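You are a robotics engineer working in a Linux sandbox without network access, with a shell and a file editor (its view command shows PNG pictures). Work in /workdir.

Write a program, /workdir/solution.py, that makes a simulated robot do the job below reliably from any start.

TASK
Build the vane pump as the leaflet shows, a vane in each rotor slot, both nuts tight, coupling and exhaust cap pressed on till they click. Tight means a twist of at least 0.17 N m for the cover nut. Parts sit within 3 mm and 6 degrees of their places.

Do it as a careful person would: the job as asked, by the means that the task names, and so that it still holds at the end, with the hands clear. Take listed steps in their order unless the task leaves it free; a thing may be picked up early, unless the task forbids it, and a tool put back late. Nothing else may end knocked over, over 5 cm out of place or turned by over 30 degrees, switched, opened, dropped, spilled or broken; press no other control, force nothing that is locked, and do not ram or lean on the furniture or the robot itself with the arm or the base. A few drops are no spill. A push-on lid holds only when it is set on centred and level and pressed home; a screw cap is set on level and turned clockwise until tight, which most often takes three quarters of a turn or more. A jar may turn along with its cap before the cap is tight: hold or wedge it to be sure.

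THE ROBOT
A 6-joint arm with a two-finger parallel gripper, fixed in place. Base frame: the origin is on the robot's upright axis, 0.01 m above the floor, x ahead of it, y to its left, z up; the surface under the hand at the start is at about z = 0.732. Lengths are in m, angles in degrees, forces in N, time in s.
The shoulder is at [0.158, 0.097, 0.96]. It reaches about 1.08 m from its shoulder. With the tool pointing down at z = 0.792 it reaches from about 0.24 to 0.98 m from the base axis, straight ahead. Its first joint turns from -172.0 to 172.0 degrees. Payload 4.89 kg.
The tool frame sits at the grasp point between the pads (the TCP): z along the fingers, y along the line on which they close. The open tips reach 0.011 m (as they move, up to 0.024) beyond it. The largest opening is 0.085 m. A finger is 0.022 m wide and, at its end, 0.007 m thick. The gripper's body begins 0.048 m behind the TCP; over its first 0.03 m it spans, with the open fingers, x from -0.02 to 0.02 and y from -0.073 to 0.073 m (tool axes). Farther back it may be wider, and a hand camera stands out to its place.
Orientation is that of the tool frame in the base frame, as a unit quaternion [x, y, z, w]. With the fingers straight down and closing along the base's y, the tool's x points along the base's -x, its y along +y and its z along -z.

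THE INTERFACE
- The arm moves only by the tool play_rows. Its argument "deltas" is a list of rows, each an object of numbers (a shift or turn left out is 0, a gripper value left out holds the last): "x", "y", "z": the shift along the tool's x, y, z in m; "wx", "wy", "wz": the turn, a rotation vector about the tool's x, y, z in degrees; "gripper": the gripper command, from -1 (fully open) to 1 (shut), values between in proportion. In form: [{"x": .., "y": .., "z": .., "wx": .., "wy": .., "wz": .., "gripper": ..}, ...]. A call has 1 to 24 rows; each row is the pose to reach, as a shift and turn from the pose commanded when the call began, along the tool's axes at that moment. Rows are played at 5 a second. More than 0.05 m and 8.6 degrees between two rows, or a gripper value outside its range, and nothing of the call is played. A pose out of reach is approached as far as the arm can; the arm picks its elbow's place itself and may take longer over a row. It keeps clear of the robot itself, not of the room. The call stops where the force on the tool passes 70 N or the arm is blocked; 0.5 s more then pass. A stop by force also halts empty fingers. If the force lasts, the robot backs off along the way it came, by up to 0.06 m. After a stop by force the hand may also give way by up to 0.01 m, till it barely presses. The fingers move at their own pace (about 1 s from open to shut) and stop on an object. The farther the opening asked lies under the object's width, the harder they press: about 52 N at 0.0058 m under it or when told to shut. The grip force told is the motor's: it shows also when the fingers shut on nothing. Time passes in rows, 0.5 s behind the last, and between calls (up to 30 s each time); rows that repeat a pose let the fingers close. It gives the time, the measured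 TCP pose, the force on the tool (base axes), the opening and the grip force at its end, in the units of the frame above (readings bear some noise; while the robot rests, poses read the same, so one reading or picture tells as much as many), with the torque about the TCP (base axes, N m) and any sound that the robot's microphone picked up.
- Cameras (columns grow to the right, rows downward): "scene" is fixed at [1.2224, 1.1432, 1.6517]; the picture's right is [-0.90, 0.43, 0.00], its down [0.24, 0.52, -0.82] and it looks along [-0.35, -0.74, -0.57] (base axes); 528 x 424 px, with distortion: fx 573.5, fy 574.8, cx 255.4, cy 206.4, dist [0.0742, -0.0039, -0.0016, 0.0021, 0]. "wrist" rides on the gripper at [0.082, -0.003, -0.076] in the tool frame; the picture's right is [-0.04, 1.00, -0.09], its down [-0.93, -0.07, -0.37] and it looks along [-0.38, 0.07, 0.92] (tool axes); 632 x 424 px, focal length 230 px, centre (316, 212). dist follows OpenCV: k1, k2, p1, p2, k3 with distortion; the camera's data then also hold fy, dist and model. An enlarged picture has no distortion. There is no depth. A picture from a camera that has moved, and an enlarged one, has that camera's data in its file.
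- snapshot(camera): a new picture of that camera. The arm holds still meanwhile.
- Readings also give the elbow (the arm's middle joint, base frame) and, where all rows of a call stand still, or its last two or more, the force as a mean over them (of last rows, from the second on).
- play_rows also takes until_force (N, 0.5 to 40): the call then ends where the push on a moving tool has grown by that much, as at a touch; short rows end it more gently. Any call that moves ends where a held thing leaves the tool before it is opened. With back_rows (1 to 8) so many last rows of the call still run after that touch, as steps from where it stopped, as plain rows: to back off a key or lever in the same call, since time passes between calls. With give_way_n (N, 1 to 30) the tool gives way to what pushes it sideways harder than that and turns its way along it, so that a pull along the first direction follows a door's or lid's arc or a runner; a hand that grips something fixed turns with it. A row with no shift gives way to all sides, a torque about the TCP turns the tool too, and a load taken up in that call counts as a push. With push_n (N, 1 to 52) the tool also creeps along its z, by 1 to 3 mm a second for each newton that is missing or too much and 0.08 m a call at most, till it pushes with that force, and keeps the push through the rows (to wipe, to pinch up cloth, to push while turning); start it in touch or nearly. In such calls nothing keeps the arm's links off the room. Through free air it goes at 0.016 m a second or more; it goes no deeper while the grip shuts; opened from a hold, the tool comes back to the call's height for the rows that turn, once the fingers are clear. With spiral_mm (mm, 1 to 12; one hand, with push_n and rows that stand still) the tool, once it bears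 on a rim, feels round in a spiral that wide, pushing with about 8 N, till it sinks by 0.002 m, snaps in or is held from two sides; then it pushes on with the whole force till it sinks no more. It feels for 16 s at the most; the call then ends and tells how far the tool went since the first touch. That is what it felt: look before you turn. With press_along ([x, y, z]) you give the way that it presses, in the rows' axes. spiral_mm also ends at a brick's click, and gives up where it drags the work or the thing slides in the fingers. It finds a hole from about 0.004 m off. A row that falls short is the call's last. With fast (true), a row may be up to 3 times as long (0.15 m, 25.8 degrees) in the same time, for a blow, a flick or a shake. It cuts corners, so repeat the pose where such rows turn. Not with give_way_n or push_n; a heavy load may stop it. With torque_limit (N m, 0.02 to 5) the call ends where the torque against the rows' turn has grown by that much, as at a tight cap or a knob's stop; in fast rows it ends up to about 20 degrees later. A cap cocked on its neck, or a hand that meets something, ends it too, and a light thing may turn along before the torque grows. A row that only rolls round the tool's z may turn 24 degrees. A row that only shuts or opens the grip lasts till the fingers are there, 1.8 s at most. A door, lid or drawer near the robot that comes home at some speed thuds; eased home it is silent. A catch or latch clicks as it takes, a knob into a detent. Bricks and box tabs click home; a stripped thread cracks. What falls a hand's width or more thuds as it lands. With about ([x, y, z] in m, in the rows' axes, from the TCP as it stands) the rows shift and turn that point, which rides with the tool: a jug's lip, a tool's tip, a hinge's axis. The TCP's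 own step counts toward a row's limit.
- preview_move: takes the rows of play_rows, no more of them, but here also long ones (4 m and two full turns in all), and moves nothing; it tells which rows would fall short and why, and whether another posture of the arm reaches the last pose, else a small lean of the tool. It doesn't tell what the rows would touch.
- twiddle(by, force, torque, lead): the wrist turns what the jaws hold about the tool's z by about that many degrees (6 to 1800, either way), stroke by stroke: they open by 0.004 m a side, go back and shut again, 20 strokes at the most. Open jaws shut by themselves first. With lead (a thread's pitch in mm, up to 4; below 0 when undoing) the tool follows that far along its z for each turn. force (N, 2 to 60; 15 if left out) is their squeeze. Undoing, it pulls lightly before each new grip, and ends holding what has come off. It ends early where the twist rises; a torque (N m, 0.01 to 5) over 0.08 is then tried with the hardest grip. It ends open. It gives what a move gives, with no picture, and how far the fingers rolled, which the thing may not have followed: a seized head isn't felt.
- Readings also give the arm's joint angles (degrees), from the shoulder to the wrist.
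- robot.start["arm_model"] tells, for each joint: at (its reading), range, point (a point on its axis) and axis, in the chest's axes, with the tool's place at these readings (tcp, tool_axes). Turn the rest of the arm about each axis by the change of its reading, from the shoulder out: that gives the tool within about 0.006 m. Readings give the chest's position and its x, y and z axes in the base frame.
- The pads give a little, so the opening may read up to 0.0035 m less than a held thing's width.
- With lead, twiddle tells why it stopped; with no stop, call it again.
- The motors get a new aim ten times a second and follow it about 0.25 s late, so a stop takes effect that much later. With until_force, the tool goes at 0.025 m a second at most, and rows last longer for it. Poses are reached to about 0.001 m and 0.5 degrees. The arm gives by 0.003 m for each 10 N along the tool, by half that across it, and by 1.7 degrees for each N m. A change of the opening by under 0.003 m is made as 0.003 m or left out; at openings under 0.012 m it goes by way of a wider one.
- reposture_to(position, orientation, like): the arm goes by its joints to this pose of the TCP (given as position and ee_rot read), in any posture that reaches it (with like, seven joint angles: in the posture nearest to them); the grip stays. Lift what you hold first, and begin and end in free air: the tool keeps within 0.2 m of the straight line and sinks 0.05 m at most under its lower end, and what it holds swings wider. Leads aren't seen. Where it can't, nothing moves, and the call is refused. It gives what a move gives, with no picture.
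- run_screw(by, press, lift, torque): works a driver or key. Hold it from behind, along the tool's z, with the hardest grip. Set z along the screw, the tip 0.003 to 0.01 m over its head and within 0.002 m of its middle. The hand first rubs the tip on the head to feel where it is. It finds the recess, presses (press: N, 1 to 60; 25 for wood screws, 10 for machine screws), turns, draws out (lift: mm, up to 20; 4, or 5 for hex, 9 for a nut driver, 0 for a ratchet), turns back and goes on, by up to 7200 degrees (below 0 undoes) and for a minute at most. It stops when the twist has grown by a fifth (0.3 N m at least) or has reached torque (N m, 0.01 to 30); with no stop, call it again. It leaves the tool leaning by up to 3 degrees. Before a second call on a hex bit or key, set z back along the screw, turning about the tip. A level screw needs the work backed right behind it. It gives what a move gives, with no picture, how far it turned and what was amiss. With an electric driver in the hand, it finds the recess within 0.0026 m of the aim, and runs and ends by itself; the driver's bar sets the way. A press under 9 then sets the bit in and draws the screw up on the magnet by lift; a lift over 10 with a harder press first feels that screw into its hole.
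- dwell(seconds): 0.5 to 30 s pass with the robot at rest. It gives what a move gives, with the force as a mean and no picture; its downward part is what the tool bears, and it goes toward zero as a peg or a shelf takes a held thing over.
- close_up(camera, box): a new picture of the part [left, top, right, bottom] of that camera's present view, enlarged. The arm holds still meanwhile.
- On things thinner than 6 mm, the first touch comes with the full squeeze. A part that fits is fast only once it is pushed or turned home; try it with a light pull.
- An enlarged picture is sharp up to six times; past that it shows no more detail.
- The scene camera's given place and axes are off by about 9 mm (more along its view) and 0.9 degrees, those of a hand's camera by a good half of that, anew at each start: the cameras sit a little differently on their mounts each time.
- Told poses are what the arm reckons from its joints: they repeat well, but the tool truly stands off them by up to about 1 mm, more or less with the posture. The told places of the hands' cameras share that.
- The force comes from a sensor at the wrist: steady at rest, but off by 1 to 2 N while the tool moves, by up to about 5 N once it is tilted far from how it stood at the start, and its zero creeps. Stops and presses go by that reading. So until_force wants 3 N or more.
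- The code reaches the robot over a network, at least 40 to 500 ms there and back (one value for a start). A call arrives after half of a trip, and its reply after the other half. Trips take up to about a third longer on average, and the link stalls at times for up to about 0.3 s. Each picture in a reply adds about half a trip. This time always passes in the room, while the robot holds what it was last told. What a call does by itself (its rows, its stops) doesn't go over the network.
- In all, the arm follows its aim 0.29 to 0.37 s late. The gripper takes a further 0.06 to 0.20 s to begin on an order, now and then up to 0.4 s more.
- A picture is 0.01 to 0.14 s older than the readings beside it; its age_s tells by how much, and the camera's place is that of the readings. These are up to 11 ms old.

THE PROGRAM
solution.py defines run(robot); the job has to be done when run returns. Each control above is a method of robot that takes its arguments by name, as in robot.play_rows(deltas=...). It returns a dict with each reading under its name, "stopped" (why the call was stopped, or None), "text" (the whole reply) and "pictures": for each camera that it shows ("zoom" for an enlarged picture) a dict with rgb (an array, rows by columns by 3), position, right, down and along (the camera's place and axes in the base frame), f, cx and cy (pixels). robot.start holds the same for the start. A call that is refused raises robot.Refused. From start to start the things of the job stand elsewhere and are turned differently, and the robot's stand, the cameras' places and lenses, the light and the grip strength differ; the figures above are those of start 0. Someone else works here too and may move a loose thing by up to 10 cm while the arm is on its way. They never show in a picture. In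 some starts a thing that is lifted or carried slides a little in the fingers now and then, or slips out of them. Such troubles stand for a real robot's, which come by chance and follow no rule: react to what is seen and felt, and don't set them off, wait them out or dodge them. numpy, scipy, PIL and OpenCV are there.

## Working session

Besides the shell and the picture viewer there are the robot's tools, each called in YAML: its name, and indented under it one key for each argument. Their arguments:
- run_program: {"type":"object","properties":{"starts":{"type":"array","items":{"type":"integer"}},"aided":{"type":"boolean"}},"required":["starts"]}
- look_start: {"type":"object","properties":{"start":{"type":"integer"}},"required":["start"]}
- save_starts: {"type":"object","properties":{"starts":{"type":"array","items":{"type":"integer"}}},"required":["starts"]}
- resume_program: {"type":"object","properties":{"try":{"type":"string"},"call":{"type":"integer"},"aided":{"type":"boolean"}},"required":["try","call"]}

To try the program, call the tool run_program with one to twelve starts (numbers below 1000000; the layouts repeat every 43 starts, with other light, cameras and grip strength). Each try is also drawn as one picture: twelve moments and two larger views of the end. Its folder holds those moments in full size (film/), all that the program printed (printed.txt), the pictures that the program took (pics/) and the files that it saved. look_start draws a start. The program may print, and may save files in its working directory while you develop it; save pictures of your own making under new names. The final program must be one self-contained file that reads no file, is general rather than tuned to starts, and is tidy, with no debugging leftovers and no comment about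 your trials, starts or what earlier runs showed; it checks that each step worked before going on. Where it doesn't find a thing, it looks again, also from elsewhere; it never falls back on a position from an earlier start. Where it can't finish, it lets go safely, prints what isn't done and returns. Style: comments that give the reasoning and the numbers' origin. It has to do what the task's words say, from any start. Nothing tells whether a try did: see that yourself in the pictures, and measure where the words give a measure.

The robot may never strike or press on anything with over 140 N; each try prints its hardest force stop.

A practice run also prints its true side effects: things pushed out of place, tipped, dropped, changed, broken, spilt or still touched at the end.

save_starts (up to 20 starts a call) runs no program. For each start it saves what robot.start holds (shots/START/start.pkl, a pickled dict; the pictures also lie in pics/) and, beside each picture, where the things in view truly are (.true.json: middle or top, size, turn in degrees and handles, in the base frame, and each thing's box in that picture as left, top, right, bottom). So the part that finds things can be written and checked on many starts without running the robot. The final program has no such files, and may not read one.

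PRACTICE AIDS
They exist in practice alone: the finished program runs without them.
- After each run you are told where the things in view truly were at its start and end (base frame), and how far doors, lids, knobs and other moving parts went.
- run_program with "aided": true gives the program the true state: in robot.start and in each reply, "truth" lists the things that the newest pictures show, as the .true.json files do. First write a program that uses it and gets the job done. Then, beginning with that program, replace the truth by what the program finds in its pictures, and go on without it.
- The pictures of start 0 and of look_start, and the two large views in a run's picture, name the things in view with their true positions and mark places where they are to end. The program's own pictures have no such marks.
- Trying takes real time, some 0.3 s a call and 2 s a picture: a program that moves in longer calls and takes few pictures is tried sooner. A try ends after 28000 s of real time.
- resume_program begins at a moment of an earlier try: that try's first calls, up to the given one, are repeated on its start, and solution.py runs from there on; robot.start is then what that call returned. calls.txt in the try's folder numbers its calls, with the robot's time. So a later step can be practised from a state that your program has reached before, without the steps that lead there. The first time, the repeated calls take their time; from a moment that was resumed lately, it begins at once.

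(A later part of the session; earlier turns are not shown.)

```bash
cd /workdir && sed -n 420,502p dev/f_job.py && cat dev/e_bench.py
```

```text
        Returns False if it isn't there.
        """
        arm, slack = self.arm, self.arm.push
        T = self.touch_top(seat, thing)
        # The arm gives, so the push grows by only about 4 N a step.
        for _ in range(30):
            proud = arm.pose[2, 3] - T[2, 3]
            clicked = any("snap" in sound or "click" in sound for sound in arm.sounds)
            if arm.push - slack > (20 if clicked and proud < HOME / 2 else HARDEST_PUSH) or proud < -HOME:
                break
            with contextlib.suppress(Trouble):      # the jolt of the click may trip the arm's own stop
                arm.play([shifted(arm.aim, -UP * 2 * MM)])
        arm.move(self.above(T, 70), step=0.015)
        thing.put(self.home(seat, 0))
        if proud < -HOME and not clicked:
            return False
        if proud > HOME:
            raise Trouble(f"the {thing.kind} stands {proud / MM:.1f} mm short of home")
        print(f"The {thing.kind} " + ("clicked home." if clicked else "is home, though no click was heard."))
        return True

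    # ---- the leaflet's steps

    def steps(self):
        """Does the job, and yields the name of each step when it is done."""
        bench = self.bench
        bench.find_pump()
        bench.survey()
        base, cover = bench.base, DECK + 27.5
        squares = [SQUARE_YAW + quarter for quarter in (0, 90, 180, 270)]
        rotor = self.set_on("rotor", [Seat(base, 0, SHAFT_Y, DECK, squares, SHAFT_TOP - DECK, 0, 0)])
        yield "rotor"
        self.set_on("stator", [Seat(base, 0, STUD_Y, DECK, (0, 180), STUD_TOP - DECK, 0, 0)])
        yield "stator"
        slots = [Seat(rotor, *13.8 * toward(angle)[:2], 0.3, (angle, angle + 180), 27.2, 0, 18) for angle in (0, 90, 180, 270)]
        while slots:
            self.set_on("vane", slots)
            yield "vane"
        self.set_on("cover", [Seat(base, 0, STUD_Y, cover, (0,), SHAFT_TOP - cover, 0, 0)])
        yield "cover"
        studs = [Seat(base, x, STUD_Y, cover + 8.3, ROUND, STUD_TOP - cover - 8.3, 5.5, 0) for x in (STUD_X, -STUD_X)]
        while studs:
            self.set_on("nut", studs, self.tighten)
            yield "nut"
        for kind, seat in (("coupling", Seat(base, 0, SHAFT_Y, 85.6, ROUND, SHAFT_TOP - 85.6, 7.5, 0)),
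                           ("cap", Seat(base, PORT_X, PORT_Y, 52, ROUND, NIPPLE_TOP - 52, 1.7, 0))):
            self.arm.sounds.clear()
            self.set_on(kind, [seat], self.press)
            yield kind
        self.set_on("strainer", [Seat(base, -PORT_X, PORT_Y, INLET_TOP - 13, ROUND, 13, 0, 0)])
        yield "strainer"

    def stand_clear(self):
        """Puts down what is still held, and lifts the open hand well above the work."""
        arm, bench = self.arm, self.bench
        if bench.base is None:
            return
        try:
            if arm.held:
                self.put_down()
        except Trouble as trouble:
            print(trouble)
            if arm.held:
                arm.feel(shifted(arm.pose, UP * (bench.table - arm.pose[2, 3])), 4)
                self.release()
        arm.move(within_reach(shifted(arm.aim, UP * max(0.0, bench.table + 0.25 - arm.aim[2, 3]))))
        bench.travel(within_reach(pose(apply(bench.base.pose, [0, -0.12, 0.36]), tool_axes(bench.front))), FULL_OPENING)


def run(robot):
    job = Job(robot)
    to_do = ["rotor", "stator"] + 4 * ["vane"] + ["cover", "nut", "nut", "coupling", "cap", "strainer"]
    try:
        for done in job.steps():
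            to_do.remove(done)
    except (Trouble, robot.Refused) as trouble:
        print(f"Stopped: {trouble}.")
    try:
        job.stand_clear()
    except (Trouble, robot.Refused) as trouble:
        print(f"The hand may not be clear: {trouble}.")
    print("Not fitted: " + ", ".join(to_do) + "." if to_do else "The pump is built.")
# ------------------------------------------------------------------- bench

# What the kit holds: how many, the period of a thing's looks about its axis (0: round),
# and the turns from upright in which it may lie after a fall.
UPRIGHT, SIDE, UPSIDE_DOWN = (0, 0, 0), (90, 0, 0), (180, 0, 0)
Kind = namedtuple("Kind", "count period falls")
KINDS = {"cover": Kind(1, 360, [UPSIDE_DOWN]), "stator": Kind(1, 180, []), "holder": Kind(1, 180, []),
         "rotor": Kind(1, 90, [SIDE]), "strainer": Kind(1, 0, [SIDE, (72, 0, 0), UPSIDE_DOWN]),
         "nut": Kind(2, 0, [SIDE, UPSIDE_DOWN]), "coupling": Kind(1, 0, [SIDE, UPSIDE_DOWN]),
         "cap": Kind(1, 0, [SIDE, UPSIDE_DOWN]), "vane": Kind(4, 180, [SIDE, (0, 90, 0)])}
LIKELY, SURE = 0.3, 0.55    # fit quality: true finds mostly score 0.6 to 0.95, false ones under 0.3
BROAD = 0.04            # only pump body, stator, cover and the holder's plate have a larger radius
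EASY_REACH = (0.45, 0.86)       # the hand points straight down from 0.3 to 0.92 off the shoulder's axis
TABLE_ALLOWANCE = 1.8 * MM      # the table's height is known to 0.3 mm, so fingertips may come this much closer to it
OVERVIEW = 0.44         # a camera this high keeps the hand above the leaflet stands


class Thing:
    def __init__(self, kind, shape, T, quality=1.0):
        self.kind, self.shape, self.quality = kind, shape, quality
        self.put(T)

    def put(self, T):
        self.pose, self.solids, self.middle = T, self.shape.at(T), apply(T, self.shape.middle)
        self.foot = apply(T, self.shape.corners)[:, 2].min()

    def covers(self, point):
        return any(solid.gap(point[None])[0] < 2 * MM for solid in self.solids)


def around(point, radius):
    """Points on a ball, to frame a picture with."""
    return point + np.vstack([np.roll(ring(radius, 0, sides=12), k, 1) for k in range(3)])


def blank(image, view, solids):
    for solid in solids:
        hull = cv2.convexHull(np.clip(view.project(solid.corners), -9999, 9999).round().astype(np.int32))
        cv2.fillConvexPoly(image, hull, 0)
        cv2.polylines(image, [hull], True, 0, 3)


def table_top(like_table):
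    """A mask of the table with all that is on it: the convex hull of the large patches of its colour."""
    patches = cv2.morphologyEx(np.uint8(cv2.blur(like_table, (3, 3)) > 0.5), cv2.MORPH_OPEN, np.ones((7, 7)))
    outlines = [outline for outline in cv2.findContours(patches, cv2.RETR_EXTERNAL, cv2.CHAIN_APPROX_SIMPLE)[0]
                if cv2.contourArea(outline) > 0.03 * patches.size]
    if not outlines:
        return np.ones_like(patches)
    return cv2.fillConvexPoly(np.zeros_like(patches), cv2.convexHull(np.vstack(outlines)), 1)


class Bench:
    """What stands on the table, as far as it has been seen, and the arm's ways among it."""

    def __init__(self, arm):
        self.arm = arm
        self.loose, self.fitted, self.leaflets = [], [], []
        self.base = self.shapes = self.scale = self.table = self.front = self.spots = None

    def solids(self, but=None):
        return self.leaflets + [solid for thing in [self.base] + self.fitted + self.loose if thing is not but
                                for solid in thing.solids]

    def blockers(self, point, but=None):
        """All that may hide a thing at this point.

        The stator's model lacks the bore, so it is sunk a little to show the top of a thing inside it.
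        """
        return [solid.at(pose(-UP * 1.2 * MM)) if solid.radius > BROAD and solid.gap(point[None]) < 0 else solid
                for solid in self.solids(but)]

    def supports(self, kind):
        """The broad solids with a flat top that a thing of this kind can lie on."""
        return [solid for thing in [self.base] + self.fitted + self.of_kind("holder") if kind != "holder"
                for solid in thing.solids if solid.radius > BROAD]

    def floor_at(self, point, kind):
        return max([solid.top for solid in self.supports(kind)
                    if solid.gap(np.array([[*point[:2], solid.top - MM]])) < 0], default=self.table)

    def floors_near(self, point, kind):
        """The heights that a thing may lie at, given that edges are known to some millimetres only."""
        return sorted({self.floor_at(p, kind) for p in point + ring(6 * MM, 0, sides=6)})

    def of_kind(self, kind):
        return [thing for thing in self.loose if thing.kind == kind]

    def missing(self, kind):
        return KINDS[kind].count - sum(thing.kind == kind for thing in self.loose + self.fitted)

    # ---- moving

    def room(self, T, opening, but=None, margin=0.0, load=None):
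        """The tightest gap round hand, arm and load, as a share of what each likes to keep (1 at most)."""
        posture, hand = Posture(T), Hand.at(opening)
        if not posture.possible:
            return -1.0
        extra = np.zeros((0, 3)) if load is None else apply(load.pose, load.shape.outline)
        points = np.vstack([apply(T, np.vstack([hand.points, extra])), posture.links])
        radii = np.r_[np.zeros(len(points) - len(posture.links)), np.full(len(posture.links), LINK_RADIUS)]
        liked = np.maximum(np.r_[hand.gaps, np.zeros(len(extra)), np.full(len(posture.links), 0.03)], margin)
        least = min(1.0, ((points[:, 2] - radii - self.table + TABLE_ALLOWANCE) / liked).min())
        for solid in self.solids(but):
            near = np.flatnonzero(points[:, 2] - radii - liked < solid.top)
            near = near[norm(points[near] - solid.middle, axis=1) < solid.radius + radii[near] + liked[near]]
            if len(near):
                least = min(least, ((solid.gap(points[near]) - radii[near]) / liked[near]).min())
            if least < 0:
                break
        return least

    def travel(self, goal, opening=None):
        """Goes up, across and down, as high as it takes to pass everything by 12 mm."""
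        arm = self.arm
        widths = [arm.opening] if opening is None else [arm.opening, opening]
        for height in self.table + np.arange(0.06, 0.43, 0.03):
            a, b = (within_reach(shifted(T, UP * max(0.0, height - T[2, 3]))) for T in (arm.aim, goal))
            if all(self.room(T, width, margin=0.012, load=arm.held) >= 1
                   for T in [a] + arm.line(a, b, 0.015)[-2::-1] for width in widths):
                if norm((a - arm.aim)[:3, 3]) > MM:
                    arm.move(a)
                arm.move(b, opening)
                if norm((b - goal)[:3, 3]) > MM:
                    arm.move(goal)
                return
        raise Lost("there is no clear way for the arm", goal[:3, 3])

    def look_down(self, point, radius, height, heading=None):
        """Brings the camera as nearly over a point as the arm's reach and the room allow."""
        arm, choices = self.arm, []
        rim = point + np.vstack([ring(radius, 0, sides=12), ring(radius / 3, 0, sides=6)])
        for spin, lean, back in itertools.product(range(-150, 181, 30), (0, 20, 40), (0.1, 0.2, 0.3)):
            side = (self.front if heading is None else heading) + spin
            R = tool_axes(side, -lean * toward(bearing(point) + 90))
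            # The camera is tilted toward the fingers, so it sees more from a little way back.
            T = within_reach(pose(point + height * (UP + back * toward(side)) - R @ arm.mount[:3, 3], R))
            camera = arm.camera(T)
            hidden = 1 - camera.sees(rim).mean()
            choices.append((8 * hidden + angle_between(camera.eye - point, UP) / 20 + abs(spin) / 120 + lean / 40, T))
        for _, T in sorted(choices, key=lambda choice: choice[0]):
            if self.room(T, arm.opening, margin=0.012) >= 1:
                return self.travel(T)
        raise Trouble("the camera can't be brought over the place")

    # ---- finding

    def spot_pump(self, aim, direction):
        """Looks for the blue plate from high up. Returns its rough pose, or None."""
        arm, height = self.arm, aim[2] + 0.4
        arm.move(within_reach(shifted(arm.aim, UP * (height - arm.aim[2, 3]))), FULL_OPENING)
        arm.move(pose(0.6 * toward(direction) + height * UP, tool_axes(direction + 180, -15 * toward(direction + 90))))
        _, middle, yaw, _ = find_plate(arm.snapshot(), aim, 0.5, 4 * MM, range(0, 180, 6))
        R = tool_axes(bearing(middle) + 180)
        over = within_reach(pose(middle + OVERVIEW * UP - R @ arm.mount[:3, 3], R))
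        if not Posture(over).possible:
            return None
        arm.move(over)
        view = arm.close_up(middle + ring(0.13, 0))
        yaws = [yaw + quarter + fine for quarter in (0, 90) for fine in np.arange(-7.5, 8, 1.5)]
        score, middle, yaw, _ = find_plate(view, middle, 0.14, MM, yaws, (0.95, 0.975, 1, 1.025, 1.05))
        if score < 0.2:
            return None
        # The plate looks the same both ways round; the brass nipple tells which.
        nipple, palette = pose(np.array([PORT_X, PORT_Y, 48]) * MM), Palette([view], level(middle, yaw))
        return max((level(middle, yaw), level(middle, yaw + 180)),
                   key=lambda T: palette(view.plan(T @ nipple, 8 * MM, MM)[0])["brass"].mean())

    def find_pump(self):
        """Finds the pump's base, and calibrates the hand camera on it."""
        arm, scene = self.arm, self.arm.robot.start["pictures"]["scene"]
        # The fixed camera is aimed at the work. The task's rough table height serves as a first guess.
        eye, along = np.array(scene["position"]), np.array(scene["along"])
        aim = eye + along * (0.74 - eye[2]) / along[2]
        for aside in (0, 25, -25, 50, -50):
            rough = self.spot_pump(aim, bearing(aim) + aside)
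            if rough is None:
                continue
            views = []
            # Turns, heights and leans all differ, so that each of the mount's six errors shows.
            for spin, height, lean in ((0, 0.16, (0, 0)), (-80, 0.16, (0, 0)), (-80, 0.06, (0, 0)), (0, 0.06, (0, 0)),
                                       (80, 0.06, (0, 0)), (80, 0.16, (0, 0)), (0, 0.09, (-20, 0)),
                                       (0, 0.09, (0, 20)), (0, 0.09, (0, -20)), (0, 0.09, (20, 0))):
                R = tool_axes(yaw_of(rough) - 90 + spin, rough[:3, :2] @ lean)
                T = within_reach(pose(apply(rough, [0, -0.03, 0.08]) - R[:, 2] * height, R))
                if Posture(T).possible:
                    arm.move(T)
                    views.append(arm.close_up(apply(rough, np.vstack([block(86, 78, 0, 15), [0, -20, 105]]) * MM)))
            error, T, scale, share = calibrate(views, rough, 1.0)
            if share > 0.5:
                arm.mount_error, arm.palette = error, Palette(views, T)
                self.scale, self.shapes = scale, part_shapes(scale)
                self.base, self.table, self.front = Thing("base", pump_shape(scale), T), T[2, 3], yaw_of(T) - 90
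                return
        raise Trouble("the pump's base was not found")

    def survey(self):
        """Looks over the whole work area: the leaflet stands, the parts and the free table between them."""
        ticks = np.arange(-0.5, 0.5, 0.02)
        grid = apply(self.base.pose, list(itertools.product(ticks, ticks, [3 * MM])))
        bare = np.zeros(len(grid), bool)
        for side in (-1, 0, 1):
            point = apply(self.base.pose, [0.3 * side - 0.03, -0.05, 0])
            for spin in (0, 60 * side, -60 * side):
                self.look_down(point, 0.2, OVERVIEW, self.front + spin)
                view = self.arm.snapshot()
                leaflet = find_leaflet(view, self.base.pose, side) if side else None
                if leaflet or not side:
                    break
            self.leaflets += [leaflet] if leaflet else []
            patches = grid[:, None] + np.vstack([ring(0.03, 0, sides=6), ring(0.07, 0, sides=12)])
            bare |= ((view.palette(view.sample(view.project(patches)))["table"] > 0.5) & view.frames(patches)).all(1)
            self.scan(point, 0.2)
        # What lies between bare patches and things that stand on the table is table too.
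        known = np.vstack([grid[bare]] + [thing.middle + ring(MM, 0, sides=3) for thing in self.loose + [self.base]])
        sides = ConvexHull(known[:, :2]).equations
        inside = bare | ((grid[:, :2] @ sides[:, :2].T + sides[:, 2]).max(1) < -0.03)
        distance = norm((grid - SHOULDER)[:, :2], axis=1)
        self.spots = grid[inside & (distance > EASY_REACH[0]) & (distance < EASY_REACH[1])]

    def search(self, kind, near=None):
        """Looks for a part: first where it was lost, then over the table, then again from other sides."""
        places = [] if near is None else [(np.r_[near[:2], self.table], 0.15, 0.34, None)]
        places += [(apply(self.base.pose, [x, y, 0]), 0.2, OVERVIEW, self.front + spin)
                   for y, spin, xs in ((-0.05, 0, (0.3, 0, -0.35)), (0.08, 90, (-0.45, -0.15, 0.1, 0.38)),
                                       (-0.17, -90, (0.38, 0.1, -0.15, -0.45))) for x in xs]
        known = len(self.of_kind(kind))
        for point, radius, height, heading in places:
            self.look_down(point, radius, height, heading)
            self.scan(point, radius)
            if len(self.of_kind(kind)) > known:
                return True
        return False

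    def scan(self, point, radius):
        """Brings the list of loose things up to date round a point that the camera is over."""
        view = self.arm.close_up(point + rectangle(radius, radius, 0) @ self.base.pose[:3, :3].T)
        for thing in list(self.loose):
            if (view.sees(around(thing.middle, 0.01), self.leaflets + self.base.solids).all()
                    and colour_match(view, thing.shape, thing.pose, self.solids(thing)) < 0.15):
                self.loose.remove(thing)
        maps = view.palette(view.image)
        on_table = table_top(maps["table"])
        body, nipple = self.base.solids, self.base.solids[7:9]
        alike = {"blue": body, "grey": body, "brass": nipple, "brown": nipple}
        for kind in KINDS:
            shape, colour = self.shapes[kind], self.shapes[kind].spots[0][0]
            blobs = np.float32(maps[colour] * on_table)
            blank(blobs, view, view.fingers + self.leaflets + alike.get(colour, []))
            # What is well known needs no second look, but a small part may lie on a broad one.
            blank(blobs, view, [solid for thing in self.loose + self.fitted if thing.quality > SURE for solid in thing.solids
                                if thing.kind == kind or colour == "grey" or thing.shape.radius < BROAD])
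            size = int(1.8 * shape.radius / view.pixel_size(point)) | 1
            for _ in range(KINDS[kind].count + 4):
                if self.missing(kind) <= 0 and all(thing.quality > SURE for thing in self.of_kind(kind)):
                    break
                # A patch of the part's colour and size stands out from what is round it.
                peaks = cv2.blur(blobs, (size, size)) - cv2.blur(blobs, (2 * size + 1, 2 * size + 1)) * 1.5
                _, highest, _, peak = cv2.minMaxLoc(peaks)
                if highest < 0.06:
                    break
                patch = cv2.circle(np.zeros_like(blobs), peak, int(0.7 * size) + 1, 1, -1) * blobs
                thing = self.examine(kind, view.eye, view.ray(center_of_mass(patch)[::-1]))
                if not self.admit(thing):
                    blobs -= patch
                if thing and thing.quality > LIKELY:
                    blank(blobs, view, thing.solids)

    @staticmethod
    def turns_of(thing):
        """Its pose in all turns about the vertical that look different, in steps that fit can bridge."""
        span = KINDS[thing.kind].period if abs(thing.pose[2, 2]) > 0.99 else 360
        step = np.degrees(min(0.25, 3.5 * MM / thing.shape.radius))
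        return [turned(thing.pose, UP * yaw, thing.middle) for yaw in np.arange(0, max(span, 1), step)]

    def examine(self, kind, eye, ray):
        """Enlarges what lies along a sight line, and fits a part there in each way that it can rest."""
        shape, falls = self.shapes[kind], [UPRIGHT] + KINDS[kind].falls
        half, best = 5 * MM + shape.radius / 2, None
        for floor in {self.table} | {solid.top for solid in self.supports(kind)}:
            point = eye + ray * (floor + shape.height / 2 - eye[2]) / ray[2]
            if floor not in self.floors_near(point, kind):
                continue
            view = self.arm.close_up(around(point, half + max(shape.radius, shape.height)))
            blockers = [solid for solid in self.solids() if solid.gap(point[None]) > 0]
            for fall in falls:
                starts = self.turns_of(Thing(kind, shape, shape.resting(turn(fall), point, floor)))
                quality, T = locate(view, shape, starts, half, blockers)
                # The less likely readings (fallen, at a doubtful height, mostly hidden) have to fit clearly better.
                quality *= 0.85 ** ((fall != UPRIGHT) + 2 * (self.floor_at(apply(T, shape.middle), kind) != floor))
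                quality *= ramp(view.sees(apply(T, shape.outline), blockers).mean(), 0.2, 0.6)
                if best is None or quality > best.quality:
                    best = Thing(kind, shape, T, quality)
        return best

    def admit(self, thing):
        """Lists a find, unless better ones explain the same place or make up the kit's count."""
        if thing is None or thing.quality < LIKELY:
            return False
        rivals = [other for other in self.loose + self.fitted
                  if (other.covers(thing.middle) or thing.covers(other.middle))
                  and (other.kind == "holder") == (thing.kind == "holder")]
        if self.missing(thing.kind) <= 0 and not any(other.kind == thing.kind for other in rivals):
            rivals.append(min(self.of_kind(thing.kind), key=lambda other: other.quality))
        if any(other.quality >= thing.quality for other in rivals):
            return False
        self.loose = [other for other in self.loose if other not in rivals] + [thing]
        self.loose = [other for other in self.loose       # nothing stands inside the holder
                      if other.foot > min(self.floors_near(other.middle, other.kind)) - 3 * MM]
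        return thing in self.loose

    def measure(self, thing, T, opening):
        """Goes to a pose just over a part, and measures it and its neighbours from there and from beside it.

        One view would not do: a vane at the holder's edge looks much the same as one on the table behind it.
        """
        def worth(beside):
            camera = arm.camera(beside)
            sight = camera.eye - thing.middle
            parallax = min(25, angle_between(sight, arm.camera(T).eye - thing.middle))
            return (camera.sees(around(thing.middle, 0.012), self.leaflets + self.base.solids).mean() * parallax
                    - angle_between(sight, UP) / 5 - 100 * (self.room(beside, opening, margin=0.012) < 1))

        arm, views = self.arm, []
        near = [other for other in self.loose if norm(other.middle - thing.middle) < 0.03 and other.kind != "holder"]
        frame = np.vstack([around(other.middle, 8 * MM + max(other.shape.radius, 0.014)) for other in near])
        round_about = [within_reach(shifted(T, 0.04 * UP + 0.08 * toward(side))) for side in range(0, 360, 45)]
        for viewpoint in (max(round_about, key=worth), T):
            self.travel(viewpoint, opening)
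            views.append(arm.close_up(frame))
        for holder in self.of_kind("holder"):      # the fingers have to pass close by its pockets
            seen, share = fit(views, holder.shape, holder.pose, (2, 2, 0, 0, 0, 1), 3 * MM, self.solids(holder))
            if share > 0.5:
                holder.put(seen)
        for other in near:
            blockers, tilt = self.blockers(other.middle, other), 0 if other.pose[2, 2] > 0.99 else 5
            quality, seen = triangulate(views, other.shape, self.turns_of(other), 8 * MM, blockers, tilt)
            # It may have been moved between the views, so the last one has to show it by itself.
            if min(quality, locate(views[-1], other.shape, [seen], 2 * MM, blockers)[0]) > 0.2:
                other.put(seen)
                # A floor's height is known better than two views can tell it.
                gap = min((floor - other.foot for floor in self.floors_near(other.middle, other.kind)), key=abs)
                if abs(gap) < 2.5 * MM:
                    other.put(fit(views, other.shape, shifted(seen, UP * gap), (2, 2, 0, 0, 0, 3), MM, blockers)[0])
            elif other is thing:
                self.loose.remove(thing)
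                raise Lost(f"the {thing.kind} is not where it was seen", thing.middle)
```

```bash
cd /workdir && cat dev/a_base.py dev/b_shapes.py dev/d_arm.py dev/x_dbg.py
```

```text
"""Builds the vane pump of the leaflet.

The leaflet's steps: rotor on the square shaft, stator over the studs, four
vanes, cover, two nuts, coupling, then exhaust cap and inlet strainer.

Every place is measured with the hand camera, by fitting the edges of solid
models to enlarged pictures. The camera's mount is first calibrated on the
pump's base, which also gives the table's height and the size of this kit.
Lengths are in m and angles in degrees, unless a comment or MM says otherwise.
Poses are 4 x 4 matrices in the robot's base frame.
"""
import contextlib
import functools
import itertools
from collections import namedtuple

import cv2
import numpy as np
from scipy.ndimage import center_of_mass
from scipy.optimize import least_squares
from scipy.spatial import ConvexHull
from scipy.spatial.transform import Rotation

MM = 0.001
UP = np.array([0.0, 0.0, 1.0])
inv, norm = np.linalg.inv, np.linalg.norm


class Trouble(Exception):
    """A step did not work; the text says what was seen or felt."""


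class Lost(Trouble):
    """A trouble that calls for a fresh look round a place: a part was moved, knocked over, dropped or not reached."""

    def __init__(self, text, place):
        super().__init__(text)
        self.place = place


# ---------------------------------------------------------------- geometry

def unit(v):
    return v / np.maximum(norm(v, axis=-1, keepdims=True), 1e-12)


def wrap(angle, period=360):
    return (angle + period / 2) % period - period / 2


def bearing(v):
    return np.degrees(np.arctan2(v[1], v[0]))


def toward(angle):
    return np.array([np.cos(np.radians(angle)), np.sin(np.radians(angle)), 0.0])


def angle_between(a, b):
    return np.degrees(np.arctan2(norm(np.cross(a, b)), np.dot(a, b)))


def turn(vector):
    return Rotation.from_rotvec(vector, degrees=True).as_matrix()


def turn_vector(R):
    return Rotation.from_matrix(R).as_rotvec(degrees=True)


def swing(a, b):
    """The shortest turn that takes direction a to direction b, as a vector."""
    return unit(np.cross(a, b)) * angle_between(a, b)


def pose(p=(0, 0, 0), R=np.eye(3)):
    T = np.eye(4)
    T[:3, :3], T[:3, 3] = R, p
    return T


def level(p, yaw=0.0):
    return pose(p, turn(UP * yaw))


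def yaw_of(T):
    return bearing(T[:3, 0])


def shifted(T, by):
    return pose(T[:3, 3] + by, T[:3, :3])


def turned(T, vector, about):
    R = turn(vector)
    return pose(about + R @ (T[:3, 3] - about), R @ T[:3, :3])


def apply(T, points):
    return np.asarray(points, float) @ T[:3, :3].T + T[:3, 3]


# ------------------------------------------------------------------ models

class Solid:
    """A convex body, by its corners and its bounding planes."""

    def __init__(self, corners, planes=None):
        self.corners = np.asarray(corners, float)
        if planes is None:
            planes = np.unique(ConvexHull(self.corners).equations.round(6), axis=0)
        self.planes = planes
        self.middle, self.top = self.corners.mean(0), self.corners[:, 2].max()
        self.radius = norm(self.corners - self.middle, axis=1).max()

    def at(self, T):
        return Solid(apply(T, self.corners), self.planes @ inv(T))

    def gap(self, points):
        """A lower bound of each point's distance; negative inside."""
        return (points @ self.planes[:, :3].T + self.planes[:, 3]).max(1)

    def hides(self, eye, points):
        """Which sight lines cross the body. It is shrunk by 0.15 mm so that its own surface shows."""
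        start = self.planes[:, :3] @ eye + self.planes[:, 3] + 0.15 * MM
        rate = (points - eye) @ self.planes[:, :3].T + 1e-15
        t = -start / rate
        return np.where(rate < 0, t, 0).max(1) < np.where(rate > 0, t, 1).min(1)


def ring(radius, z, x=0.0, y=0.0, sides=32, start=0.0):
    a = np.radians(start + np.arange(sides) * 360 / sides)
    return np.c_[x + radius * np.cos(a), y + radius * np.sin(a), np.full(sides, z)]


def rectangle(half_x, half_y, z, x=0.0, y=0.0):
    return np.array([[x + i * half_x, y + j * half_y, z] for i, j in ((-1, -1), (1, -1), (1, 1), (-1, 1))])


def drum(radius, foot, top, x=0.0, y=0.0, chamfer=0.0):
    levels = [(radius, foot + chamfer), (radius, top - chamfer)]
    if chamfer:
        levels += [(radius - chamfer, foot), (radius - chamfer, top)]
    return np.vstack([ring(r, z, x, y) for r, z in levels])


def block(half_x, half_y, foot, top, x=0.0, y=0.0):
    return np.vstack([rectangle(half_x, half_y, z, x, y) for z in (foot, top)])


def flange(z):
    """The outline that stator and cover share."""
    points = np.vstack([ring(27.9, z, sides=48), ring(10.6, z, x=STUD_X), ring(10.6, z, x=-STUD_X)])
    return points[ConvexHull(points[:, :2]).vertices]


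def rotor_face(z):
    """The rotor's end face: four arcs with a slot between each two."""
    slot = [[18.2, -2.25, z], [7.5, -2.25, z], [7.5, 2.25, z], [18.2, 2.25, z]]
    quarter = np.vstack([slot, ring(18.35, z)[1:8]])
    return np.vstack([quarter @ turn(UP * a).T for a in (0, 90, 180, 270)])


def along_loop(loop, spacing):
    """Evenly spaced points on a closed line (12 at least), and its direction at each."""
    steps = np.roll(loop, -1, 0) - loop
    ends = np.r_[0, np.cumsum(norm(steps, axis=1))]
    count = max(12, int(ends[-1] / spacing))
    at = (np.arange(count) + 0.5) * ends[-1] / count
    k = np.searchsorted(ends, at) - 1
    directions = unit(steps)[k]
    return loop[k] + directions * (at - ends[k])[:, None], directions


class Shape:
    """A thing's model, given in mm: convex solids, sharp lines on them, and spots of known colour."""

    def __init__(self, scale, solids, lines, spots=(), spacing=1.5, silhouette=True):
        k = scale * MM
        self.solids = [Solid(corners * k) for corners in solids]
        self.spacing, self.silhouette = spacing * k, silhouette
        self.lines = [along_loop(loop * k, self.spacing) for loop in lines]
        self.spots = [(colour, points * k) for colour, points in spots]
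        self.corners = np.vstack([solid.corners for solid in self.solids])
        self.outline = np.vstack([self.corners] + [points for points, _ in self.lines])
        self.height = self.corners[:, 2].max()
        self.radius = norm(self.corners[:, :2], axis=1).max()
        self.middle = UP * self.height / 2

    def at(self, T):
        return [solid.at(T) for solid in self.solids]

    def resting(self, R, xy, floor):
        """The pose with axes R in which it lies on a floor, its middle over xy."""
        x, y = np.asarray(xy[:2]) - (R @ self.middle)[:2]
        return pose([x, y, floor - (self.corners @ R[2]).min()], R)

    def edges(self, view, T, blockers=()):
        """Points on the edges that the view should show, and the edges' directions."""
        solids = self.at(T)
        lines = [(apply(T, points), directions @ T[:3, :3].T) for points, directions in self.lines]
        for solid in solids if self.silhouette else ():
            hull = cv2.convexHull(view.project(solid.corners).astype(np.float32), returnPoints=False)
            lines.append(along_loop(solid.corners[hull[:, 0]], self.spacing))
        points, directions = map(np.vstack, zip(*lines))
        seen = view.sees(points, solids + list(blockers))
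        return points[seen], directions[seen]


# The kit's dimensions in mm at scale 1, triangulated from close-ups. All its
# parts share one scale. The pump's frame: origin on the table under the middle
# of the blue plate, y from the label side to the two ports, z up.
DECK = 40.3                     # the machined top that rotor and stator stand on
STUD_X, STUD_Y, STUD_TOP = 39.6, -23.1, 83.6
SHAFT_Y, SHAFT_TOP = -19.8, 97.1
SQUARE_YAW = 45.0               # the shaft's flats against the plate's sides
PORT_X, PORT_Y = 33.0, 38.5     # exhaust nipple at +x, inlet at -x
NIPPLE_TOP, INLET_TOP = 63.6, 62.8
PLATE_X, PLATE_Y = 80.0, 72.0
BOLTS = rectangle(71.5, 62.7, 11.0)
HOLDER_FLOOR = 7.7              # the vanes stand this high, in or beside their pockets


def pump_shape(scale):
    solids = [block(PLATE_X, PLATE_Y, 0, 7), block(56, 58.3, 7, 37), block(53.9, 56.1, 37, DECK),
              drum(2.75, DECK, STUD_TOP, STUD_X, STUD_Y, 0.8), drum(2.75, DECK, STUD_TOP, -STUD_X, STUD_Y, 0.8),
              drum(5.6, DECK, 67, 0, SHAFT_Y), drum(3.85, DECK, SHAFT_TOP, 0, SHAFT_Y, 1.45),
              drum(11, DECK, 51.5, PORT_X, PORT_Y), drum(5.5, DECK, NIPPLE_TOP, PORT_X, PORT_Y, 1.1),
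              drum(10.5, DECK, 60, -PORT_X, PORT_Y), drum(14.3, 60, INLET_TOP, -PORT_X, PORT_Y)]
    lines = [ring(5.1, z, x, y, sides=6, start=30) for x, y, z in BOLTS]
    lines += [rectangle(53.9, 56.1, DECK), ring(2.4, SHAFT_TOP, 0, SHAFT_Y),
              ring(1.95, STUD_TOP, STUD_X, STUD_Y), ring(1.95, STUD_TOP, -STUD_X, STUD_Y),
              ring(4.4, NIPPLE_TOP, PORT_X, PORT_Y),
              ring(14.15, INLET_TOP, -PORT_X, PORT_Y), ring(7.8, INLET_TOP, -PORT_X, PORT_Y)]
    return Shape(scale, solids, lines, spacing=3.0, silhouette=False)


def part_shapes(scale):
    """The loose things, each upright on z = 0 as it goes on the pump."""
    boss = SHAFT_Y - STUD_Y     # the rotor runs off-centre, so the cover fits one way round only
    pockets = (-52, -17.3, 17.3, 52)

    def stud_holes(z):
        return [ring(3.2, z, x) for x in (STUD_X, -STUD_X)]

    def dots(*rings):
        return np.vstack([ring(*r, sides=8, start=22.5) for r in rings])

    return {
        "rotor": Shape(scale, [drum(19.2, 0, 27.2, chamfer=0.85)],
                       [line for z in (0, 27.2) for line in (rotor_face(z), rectangle(4.5, 4.5, z))],
                       [("grey", dots((14, 27.2), (10, 27.2), (14, 0), (10, 0), (19.2, 14))), ("dark", dots((2, 27.2), (2, 0)))]),
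        "stator": Shape(scale, [np.vstack([flange(0), flange(27.5)])],
                        [line for z in (0, 27.5) for line in [flange(z), ring(23.1, z, sides=48)] + stud_holes(z)],
                        [("grey", dots(*[r for z in (0, 27.5) for r in ((25.5, z), (7, z, STUD_X), (7, z, -STUD_X))]))],
                        spacing=3.0),
        "cover": Shape(scale, [np.vstack([flange(0), flange(7.7)]), drum(12.4, 7.7, 16.5, 0, boss)],
                       stud_holes(0) + stud_holes(7.7) + [ring(4.4, z, 0, boss) for z in (0, 16.5)]
                       + [flange(7.7), ring(12.4, 16.5, 0, boss)],
                       [("blue", dots(*[r for z in (0, 7.7) for r in ((22, z), (7, z, STUD_X), (7, z, -STUD_X))]))],
                       spacing=2.5),
        "vane": Shape(scale, [block(5.75, 1.95, 0, 27)], [rectangle(5.75, 1.95, z) for z in (0, 27)],
                      [("brown", np.vstack([block(3, 0.5, 0, 27), block(3, 1.95, 7, 20), block(5.75, 0.5, 12, 22)]))],
                      spacing=1.0),
        "nut": Shape(scale, [drum(12.1, 7.7, 19.3, chamfer=0.9), drum(7, 0, 7.7)],
                     [ring(11.1, 19.3), ring(3.1, 19.3), ring(3.1, 0)],
                     [("brass", dots((7.5, 19.3), (9.5, 7.7), (12.1, 13))), ("dark", dots((1, 19.3), (1, 0)))]),
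        "coupling": Shape(scale, [drum(12.9, 0, 23.1, chamfer=0.4)], [ring(8.7, 23.1), ring(13, 20.3)],
                          [("brown", dots((3, 23.1), (9, 0), (13, 9))), ("dark", dots((11, 23.1), (13, 21)))]),
        "cap": Shape(scale, [np.vstack([ring(9.7, 0), ring(10.1, 0.5), drum(10.5, 17.6, 19.4), ring(9.5, 20.3)])], [],
                     [("red", dots((3, 20.3), (7.5, 20.3), (8, 0), (10.5, 10))), ("dark", dots((2, 0)))]),
        "strainer": Shape(scale, [drum(11.3, 13.2, 22, chamfer=0.3), drum(7.1, 0, 13.2)],
                          [ring(6.5, 22), ring(11, 22)],
                          [("green", dots((9, 22), (9, 13.2), (11.5, 17.5))), ("dark", dots((3, 22), (7.1, 6)))]),
        "holder": Shape(scale, [block(69.2, 19.2, 0, HOLDER_FLOOR)] + [block(6, 10, 7, 16.3, x) for x in pockets],
                        [rectangle(69.2, 19.2, HOLDER_FLOOR)] + [rectangle(2.5, 6.3, 16.3, x) for x in pockets],
                        [("grey", np.vstack([rectangle(x, y, HOLDER_FLOOR) for x, y in ((20, 16), (66, 16), (66, 5))])),
                         ("table", rectangle(72.5, 10, HOLDER_FLOOR))],
                        spacing=4.0, silhouette=False),
    }


# --------------------------------------------------------------------- arm

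SHOULDER = np.array([0.06, 0.0, 0.96])      # where the first two axes meet; link lengths from arm_model
UPPER_ARM, FOREARM, LINK_RADIUS = 0.425, 0.392, 0.044
LONGEST_STRETCH = UPPER_ARM + FOREARM - 0.005
FULL_OPENING = 0.085


def tool_axes(heading, lean=(0, 0, 0)):
    """Fingers down with the camera's side toward the heading, then leaned by a turn vector."""
    return turn(lean) @ turn(UP * heading) @ np.diag([1.0, -1.0, -1.0])


def heading_and_lean(T):
    lean = swing(-UP, T[:3, 2])
    return bearing(turn(-lean) @ T[:3, 0]), lean


class Posture:
    """The arm's elbow-up inverse kinematics for a tool pose."""

    def __init__(self, T):
        wrist = T[:3, 3] - 0.242 * T[:3, 2] - SHOULDER
        self.pan = bearing(wrist) - np.degrees(np.arcsin(min(1.0, 0.1333 / norm(wrist[:2]))))
        left = toward(self.pan + 90)
        outward = unit(np.cross(T[:3, 2], left))
        end = wrist - 0.0997 * outward - 0.1333 * left
        self.roll = bearing([-outward @ T[:3, 0], outward @ T[:3, 1]])
        self.stretch = norm(end)
        along = (self.stretch ** 2 + UPPER_ARM ** 2 - FOREARM ** 2) / (2 * self.stretch)
        elbow = unit(end) * along + np.cross(unit(end), left) * np.sqrt(max(UPPER_ARM ** 2 - along ** 2, 0))
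        corner = end + 0.1333 * left
        # The links' middle lines; their housings stand out a little past each joint.
        self.links = SHOULDER + np.vstack([wrist - 0.025 * T[:3, 2], np.linspace(wrist, corner - 0.025 * outward, 6),
                                           np.linspace(corner, end - 0.025 * left, 7), np.linspace(end, elbow, 16)])
        # Limits told by preview_move: the folded wrist meets the robot's body at a stretch of 0.15 to 0.17, and so does
        # an elbow thrown back while the arm is turned far to one side. The last joint stops at 175 degrees.
        farthest_back = np.interp(self.pan, (-108, -98, 25, 35, 70, 88), (0, 0.2, 0.2, 0.11, 0.09, 0))
        self.too_near = self.stretch < 0.18 or -elbow @ toward(self.pan) > farthest_back
        self.too_far = self.stretch > LONGEST_STRETCH
        self.possible = not (self.too_near or self.too_far) and abs(self.roll) < 171


def within_reach(T):
    """The pose, moved toward the robot or away from it as far as it takes."""
    outward = 0.005 * toward(bearing(T[:3, 3] - SHOULDER))
    for _ in range(100):
        posture = Posture(T)
        if not (posture.too_near or posture.too_far):
            break
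        T = shifted(T, -outward if posture.too_far else outward)
    return T


def tip_reach(opening):
    """How far the fingertips lie beyond the TCP: they swing on 57 mm links, from 11 to 24 mm."""
    return np.sqrt(0.057 ** 2 - (opening / 2 - 0.006) ** 2) - 0.0327


class Hand:
    """The gripper at one opening in mm, as boxes in the tool frame, measured in pictures of it."""

    def __init__(self, opening):
        tip = tip_reach(opening * MM) / MM
        # Corners, spacing of the test points, and the gap that they like to keep, in mm.
        boxes = [(block(half, thick / 2, tip - upper, tip - lower, 0, side * (opening + thick) / 2), spacing, gap)
                 for half, thick, lower, upper, spacing, gap in
                 ((11, 6.7, 0, 38, 2.5, 2.5), (7.5, 12.5, 5.5, 38, 2.5, 2.5), (14, 30, 38, 70, 5, 6))
                 for side in (-1, 1)]
        boxes += [(block(19, 74, -90, -48), 12, 15), (block(36, 36, -290, -90), 18, 20),     # knuckles, body
                  (block(13, 20, -118, -80, -45), 10, 15), (block(35, 14, -115, -78, 66), 10, 15)]   # plug, camera
        skins = [self.skin(corners, spacing) for corners, spacing, _ in boxes]
        self.points = np.vstack(skins) * MM
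        self.gaps = np.repeat([gap for *_, gap in boxes], [len(skin) for skin in skins]) * MM
        self.solids = [Solid(corners * MM) for corners, *_ in boxes[:7]]    # those that the camera sees

    @staticmethod
    def skin(corners, spacing):
        low, high = corners.min(0), corners.max(0)
        ticks = [np.linspace(a, b, int(np.ceil((b - a) / spacing)) + 1) for a, b in zip(low, high)]
        grid = np.stack(np.meshgrid(*ticks), -1).reshape(-1, 3)
        return grid[((grid == low) | (grid == high)).any(1)]

    @staticmethod
    @functools.lru_cache(maxsize=None)
    def in_half_mm(count):
        return Hand(count / 2)

    @staticmethod
    def at(opening):
        return Hand.in_half_mm(round(2 * opening / MM))


class Arm:
    """The robot's controls and latest readings, and the part in its fingers."""

    def __init__(self, robot):
        self.robot, self.sounds = robot, []
        self.note(robot.start)
        self.lens = View.of(robot.start["pictures"]["wrist"])
        self.mount, self.mount_error = inv(self.pose) @ self.lens.told, np.eye(4)
        self.palette = None
        self.held = None        # a Thing, with its pose in the tool frame

    def note(self, reply):
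        self.aim = self.pose = pose(reply["position"], Rotation.from_quat(reply["ee_rot"]).as_matrix())
        self.opening, self.push, self.twist = reply["grip_width"], reply["contact_force"][2], reply["moment"][2]
        self.sounds += [line for line in reply["text"].splitlines() if line.startswith("heard")]
        return reply

    def play(self, poses, opening=None, **options):
        """Plays tool poses as rows. Returns whether a stop that was asked for ended the call."""
        rows = []
        for T in poses:
            step = inv(self.aim) @ T
            rows.append(dict(zip(("x", "y", "z", "wx", "wy", "wz"),
                                 np.r_[step[:3, 3], turn_vector(step[:3, :3])].round(6).tolist())))
            if opening is not None:
                rows[-1]["gripper"] = float(np.clip(1 - 2 * opening / FULL_OPENING, -1, 1))
        reply = self.note(self.robot.play_rows(deltas=rows, **options))
        stopped = reply["stopped"] or ""
        if self.held and ("left the tool" in stopped or self.opening < 2 * MM):
            held, self.held = self.held, None
            raise Lost(f"the {held.kind} slipped out of the fingers", apply(self.pose, held.middle))
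        if stopped and "as was asked" not in stopped and "push_n" not in options:
            raise Trouble(stopped)
        # Rows count from the commanded pose. The arm scatters round that by 0.3 mm, so a
        # small miss corrects the estimate of it by a third only.
        miss = self.pose[:3, 3] - poses[-1][:3, 3]
        if not stopped and norm(miss) < 1.5 * MM:
            skew = turn_vector(self.pose[:3, :3] @ poses[-1][:3, :3].T)
            self.aim = pose(poses[-1][:3, 3] + miss / 3, turn(skew / 3) @ poses[-1][:3, :3])
        if "out of reach" in reply["text"] and norm(miss) > 3 * MM:
            raise Lost("the arm fell short of a pose", self.pose[:3, 3])
        return bool(stopped)

    @staticmethod
    def line(start, goal, step):
        """Poses along a straight line, turning the way round that the last joint's range allows."""
        (heading, lean), (last_heading, last_lean) = heading_and_lean(start), heading_and_lean(goal)
        a, b = Posture(start), Posture(goal)
        by_joints = (b.pan - a.pan) - (b.roll - a.roll)
        spin = by_joints + wrap(last_heading - heading - by_joints)
        way = goal[:3, 3] - start[:3, 3]
        rows = int(max(norm(way) / step, (abs(spin) + norm(last_lean - lean)) / 8)) + 1
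        return [pose(start[:3, 3] + way * t, tool_axes(heading + spin * t, lean + (last_lean - lean) * t))
                for t in [*np.arange(1, rows) / rows, 1 - 0.3 / rows, 1, 1]]    # eased out

    def move(self, goal, opening=None, step=0.035, **options):
        while True:
            poses = self.line(self.aim, goal, step)
            touched = self.play(poses[:24], opening, **options)
            if touched or len(poses) <= 24:
                return touched

    def feel(self, goal, force):
        """Goes slowly toward a pose. Returns whether it met that force on the way."""
        return self.move(goal, step=4 * MM, until_force=force)

    def settle(self, goal):
        """Comes down on a pose in short steps, which takes the sideways miss to about 0.3 mm."""
        for above in (3, 2, 1, 0):
            self.move(shifted(goal, UP * above * MM), step=0.01)
            if norm((self.pose - goal)[:2, 3]) < 0.3 * MM:
                break

    def grip(self, opening):
        self.play([self.aim], opening)

    def camera(self, T):
        return View(T @ self.mount @ self.mount_error, self.lens.f, self.lens.centre, self.lens.size, self.fingers(T))

    def view(self, picture):
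        return View.of(picture, self.mount_error, self.fingers(self.pose), self.palette)

    def snapshot(self):
        return self.view(self.robot.snapshot(camera="wrist")["pictures"]["wrist"])

    def close_up(self, points):
        """The largest enlargement, up to the sharp six times, that shows these points."""
        size = self.lens.size
        uv = np.clip(self.camera(self.pose).project(points), 0, size)
        half = np.clip((np.ptp(uv, axis=0) / size).max(), 1 / 6, 1) * size / 2
        middle = np.clip((uv.min(0) + uv.max(0)) / 2, half, size - half)
        box = np.round(np.r_[middle - half, middle + half]).astype(int).tolist()
        return self.view(self.robot.close_up(camera="wrist", box=box)["pictures"]["zoom"])

    def fingers(self, T):
        return [solid.at(T) for solid in Hand.at(self.opening).solids]




# ---- dev only: logs calls and method results
import pickle,time as _t,traceback
LOG=[];EV=[];TAG=[''];np.set_printoptions(suppress=True,precision=1,linewidth=200)
NAMES={'slotted rotor':'rotor','iron stator':'stator','pump cover':'cover','pump vane':'vane','inlet strainer':'strainer','cover nut':'nut','drive coupling':'coupling','exhaust cap':'cap','vane holder':'holder','leaflet':'leaflet'}
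def ev(*a): EV.append(f"{len(LOG)} "+' '.join(f'{x:.2f}' if isinstance(x,float) else str(x) for x in a))
class Spy:
    def __init__(s,robot): s.r=robot;s.start=robot.start;s.Refused=robot.Refused
    def __getattr__(s,name):
        f=getattr(s.r,name)
        def call(**kw):
            r=f(**kw);q=dict(r);q['pictures']={k:dict(p,rgb=cv2.imencode('.jpg',np.asarray(p['rgb']),[1,95])[1]) for k,p in r['pictures'].items()}
            LOG.append(dict(call=name,kw=kw,reply=q,tag=TAG[-1]))
            x=[l[:200] for l in r['text'].split('\n') if name not in('close_up','snapshot') and 'as was asked' not in l and l.split(':')[0] not in('stops so far','strokes','mean force',"joints allow a turn about the tool's z of",'time','position','ee_rot','contact_force','moment','grip_width','grip_force','joint angles','elbow','chest position','chest axes')]
            if x: ev('   !',TAG[-1],x)
            return r
        return call
JOB=[]
def truth(kind,T,shape):
    c=apply(T,shape.middle);ts=[t for t in LOG[-1]['reply'].get('truth') or [] if NAMES.get(t['name'])==kind]
    if not ts: return ''
    t=min(ts,key=lambda t:norm(t['centre']-c))
    return f"err{(c-t['centre'])/MM} yaw{wrap(yaw_of(T)-t['yaw']-90*(kind=='vane'),KINDS[kind].period or 1e-3):.0f} tilt{angle_between(T[:3,2],UP):.0f}/{t['tilt']}"
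def pf(p): return (apply(inv(JOB[0].bench.base.pose),p)/MM).round()
def hook(cls,name,after=None,before=None):
    f=getattr(cls,name)
    def g(*a,**k):
        TAG.append(name);b=before(*a) if before else None;t=_t.process_time()
        try: r=f(*a,**k)
        except Trouble as e:
            if not hasattr(e,'told'): e.told=1;ev('RAISE',name,e)
            raise
        finally: TAG.pop()
        if after: after(r,b,*a)
        if name=='plan' and _t.process_time()-t>3: ev('slow plan',_t.process_time()-t)
        return r
    setattr(cls,name,g)
hook(Job,'__init__',lambda r,b,s,*a:JOB.append(s))
hook(Bench,'find_pump',lambda r,b,s:ev('pump',s.base.pose[:3,3]/MM,float(yaw_of(s.base.pose)),float(s.scale)))
hook(Bench,'admit',lambda r,b,s,t:t and ev('  admit' if r else '  reject',t.kind,float(t.quality),pf(t.middle),truth(t.kind,t.pose,t.shape) if r else ''))
hook(Bench,'survey',lambda r,b,s:ev('survey missing',{k:s.missing(k) for k in KINDS if s.missing(k)},'leaflets',len(s.leaflets),'spots',len(s.spots),pf(s.spots).min(0)[:2],pf(s.spots).max(0)[:2]))
hook(Bench,'search',lambda r,b,s,k,*a:ev('SEARCH',k,r))
hook(Bench,'scan');hook(Bench,'examine');hook(Bench,'travel');hook(Job,'insert');hook(Job,'tighten',lambda *a:ev('tight'));hook(Job,'press',lambda r,b,s,seat,t:ev('pressed',LOG[-2]['reply']['contact_force'],float((LOG[-2]['reply']['position'][2]-tip_reach(0)-t.pose[2,3]-t.shape.height)/MM),truth(t.kind,t.pose,t.shape)))
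hook(Bench,'measure',lambda r,b,s,t,*a:ev('measure',t.kind,min(TRI[-4:],key=lambda q:norm(q[1][:3,3]-t.pose[:3,3]))[0],(t.middle-b)/MM,truth(t.kind,t.pose,t.shape)),lambda s,t,*a:t.middle)
hook(Job,'pick',lambda r,b,s,k,*a:ev('picked',k,'cost',float(s.grasp.cost),'lean',round(norm(heading_and_lean(s.grasp.pose)[1])),'direct',s.grasp.direct,'w',s.arm.opening/MM,'H',s.arm.held.middle/MM))
hook(Job,'measure_hold',lambda r,b,s:ev('  hold',(s.arm.held.middle-apply(b,s.arm.held.shape.middle))/MM,turn_vector(s.arm.held.pose[:3,:3]@b[:3,:3].T),truth(s.arm.held.kind,s.arm.pose@s.arm.held.pose,s.arm.held.shape)) or LOG[-1].update(H0=b,H=s.arm.held.pose,T=s.arm.pose,w=s.arm.opening,kind=s.arm.held.kind),lambda s:s.arm.held.pose)
hook(Job,'lower',lambda r,b,s,T,lo,en:ev('  lower' if r else '  LOWER FAILED',(s.arm.pose-T)[:3,3]/MM,float(lo),float(en),'sight',b),lambda *a:LASTFIT[0])
hook(Job,'catch_thread',lambda r,b,s,T:ev('  thread' if r else '  THREAD FAILED',(s.arm.pose-T)[:3,3]/MM,'sight',b),lambda *a:LASTFIT[0])
hook(Job,'touch_top',lambda r,b,s,*a:ev('  top',float((s.arm.pose-r)[2,3]/MM)))
hook(Job,'put_down',lambda r,b,s:ev('put_down',pf(r)))
hook(Job,'seen_on',lambda r,b,s,k,T:LAST[0]>0.03 and ev('  seen' if r else '  unseen',k,LAST[0],(LAST[1]-T)[:2,3]/MM,truth(k,LAST[1],s.bench.shapes[k]) if r else ''))
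LAST=[0,0];LASTFIT=[0];_locate=locate;_fit=fit
def locate(*a):
    r=_locate(*a);LAST[:]=float(r[0]),r[1];return r
def fit(v,s,T,*a,**k):
    r=_fit(v,s,T,*a,**k);LASTFIT[0]=f'{r[1]:.2f} {(r[0]-T)[:2,3]/MM}';return r
TRI=[];_tri=triangulate
def triangulate(*a):
    r=_tri(*a);TRI.append((float(r[0]),r[1]));return r
_run=run
def run(robot):
    t=_t.time()
    try: _run(Spy(robot))
    except Exception: print(traceback.format_exc()[-300:]);EV.append('RAISE '+traceback.format_exc())
    j=JOB[0];b=j.bench
    print('real %d cpu %d'%(_t.time()-t,_t.process_time()))
    open('events.txt','w').write('\n'.join(EV)+'\n')
    pickle.dump(dict(log=LOG,pal=j.arm.palette and j.arm.palette.__dict__,E=j.arm.mount_error,mount=j.arm.mount,B=b.base and b.base.pose,s=b.scale,leaflets=[l.corners for l in b.leaflets],loose=[(t.kind,t.pose) for t in b.loose],fitted=[(t.kind,t.pose) for t in b.fitted]),open('log.pkl','wb'))
```

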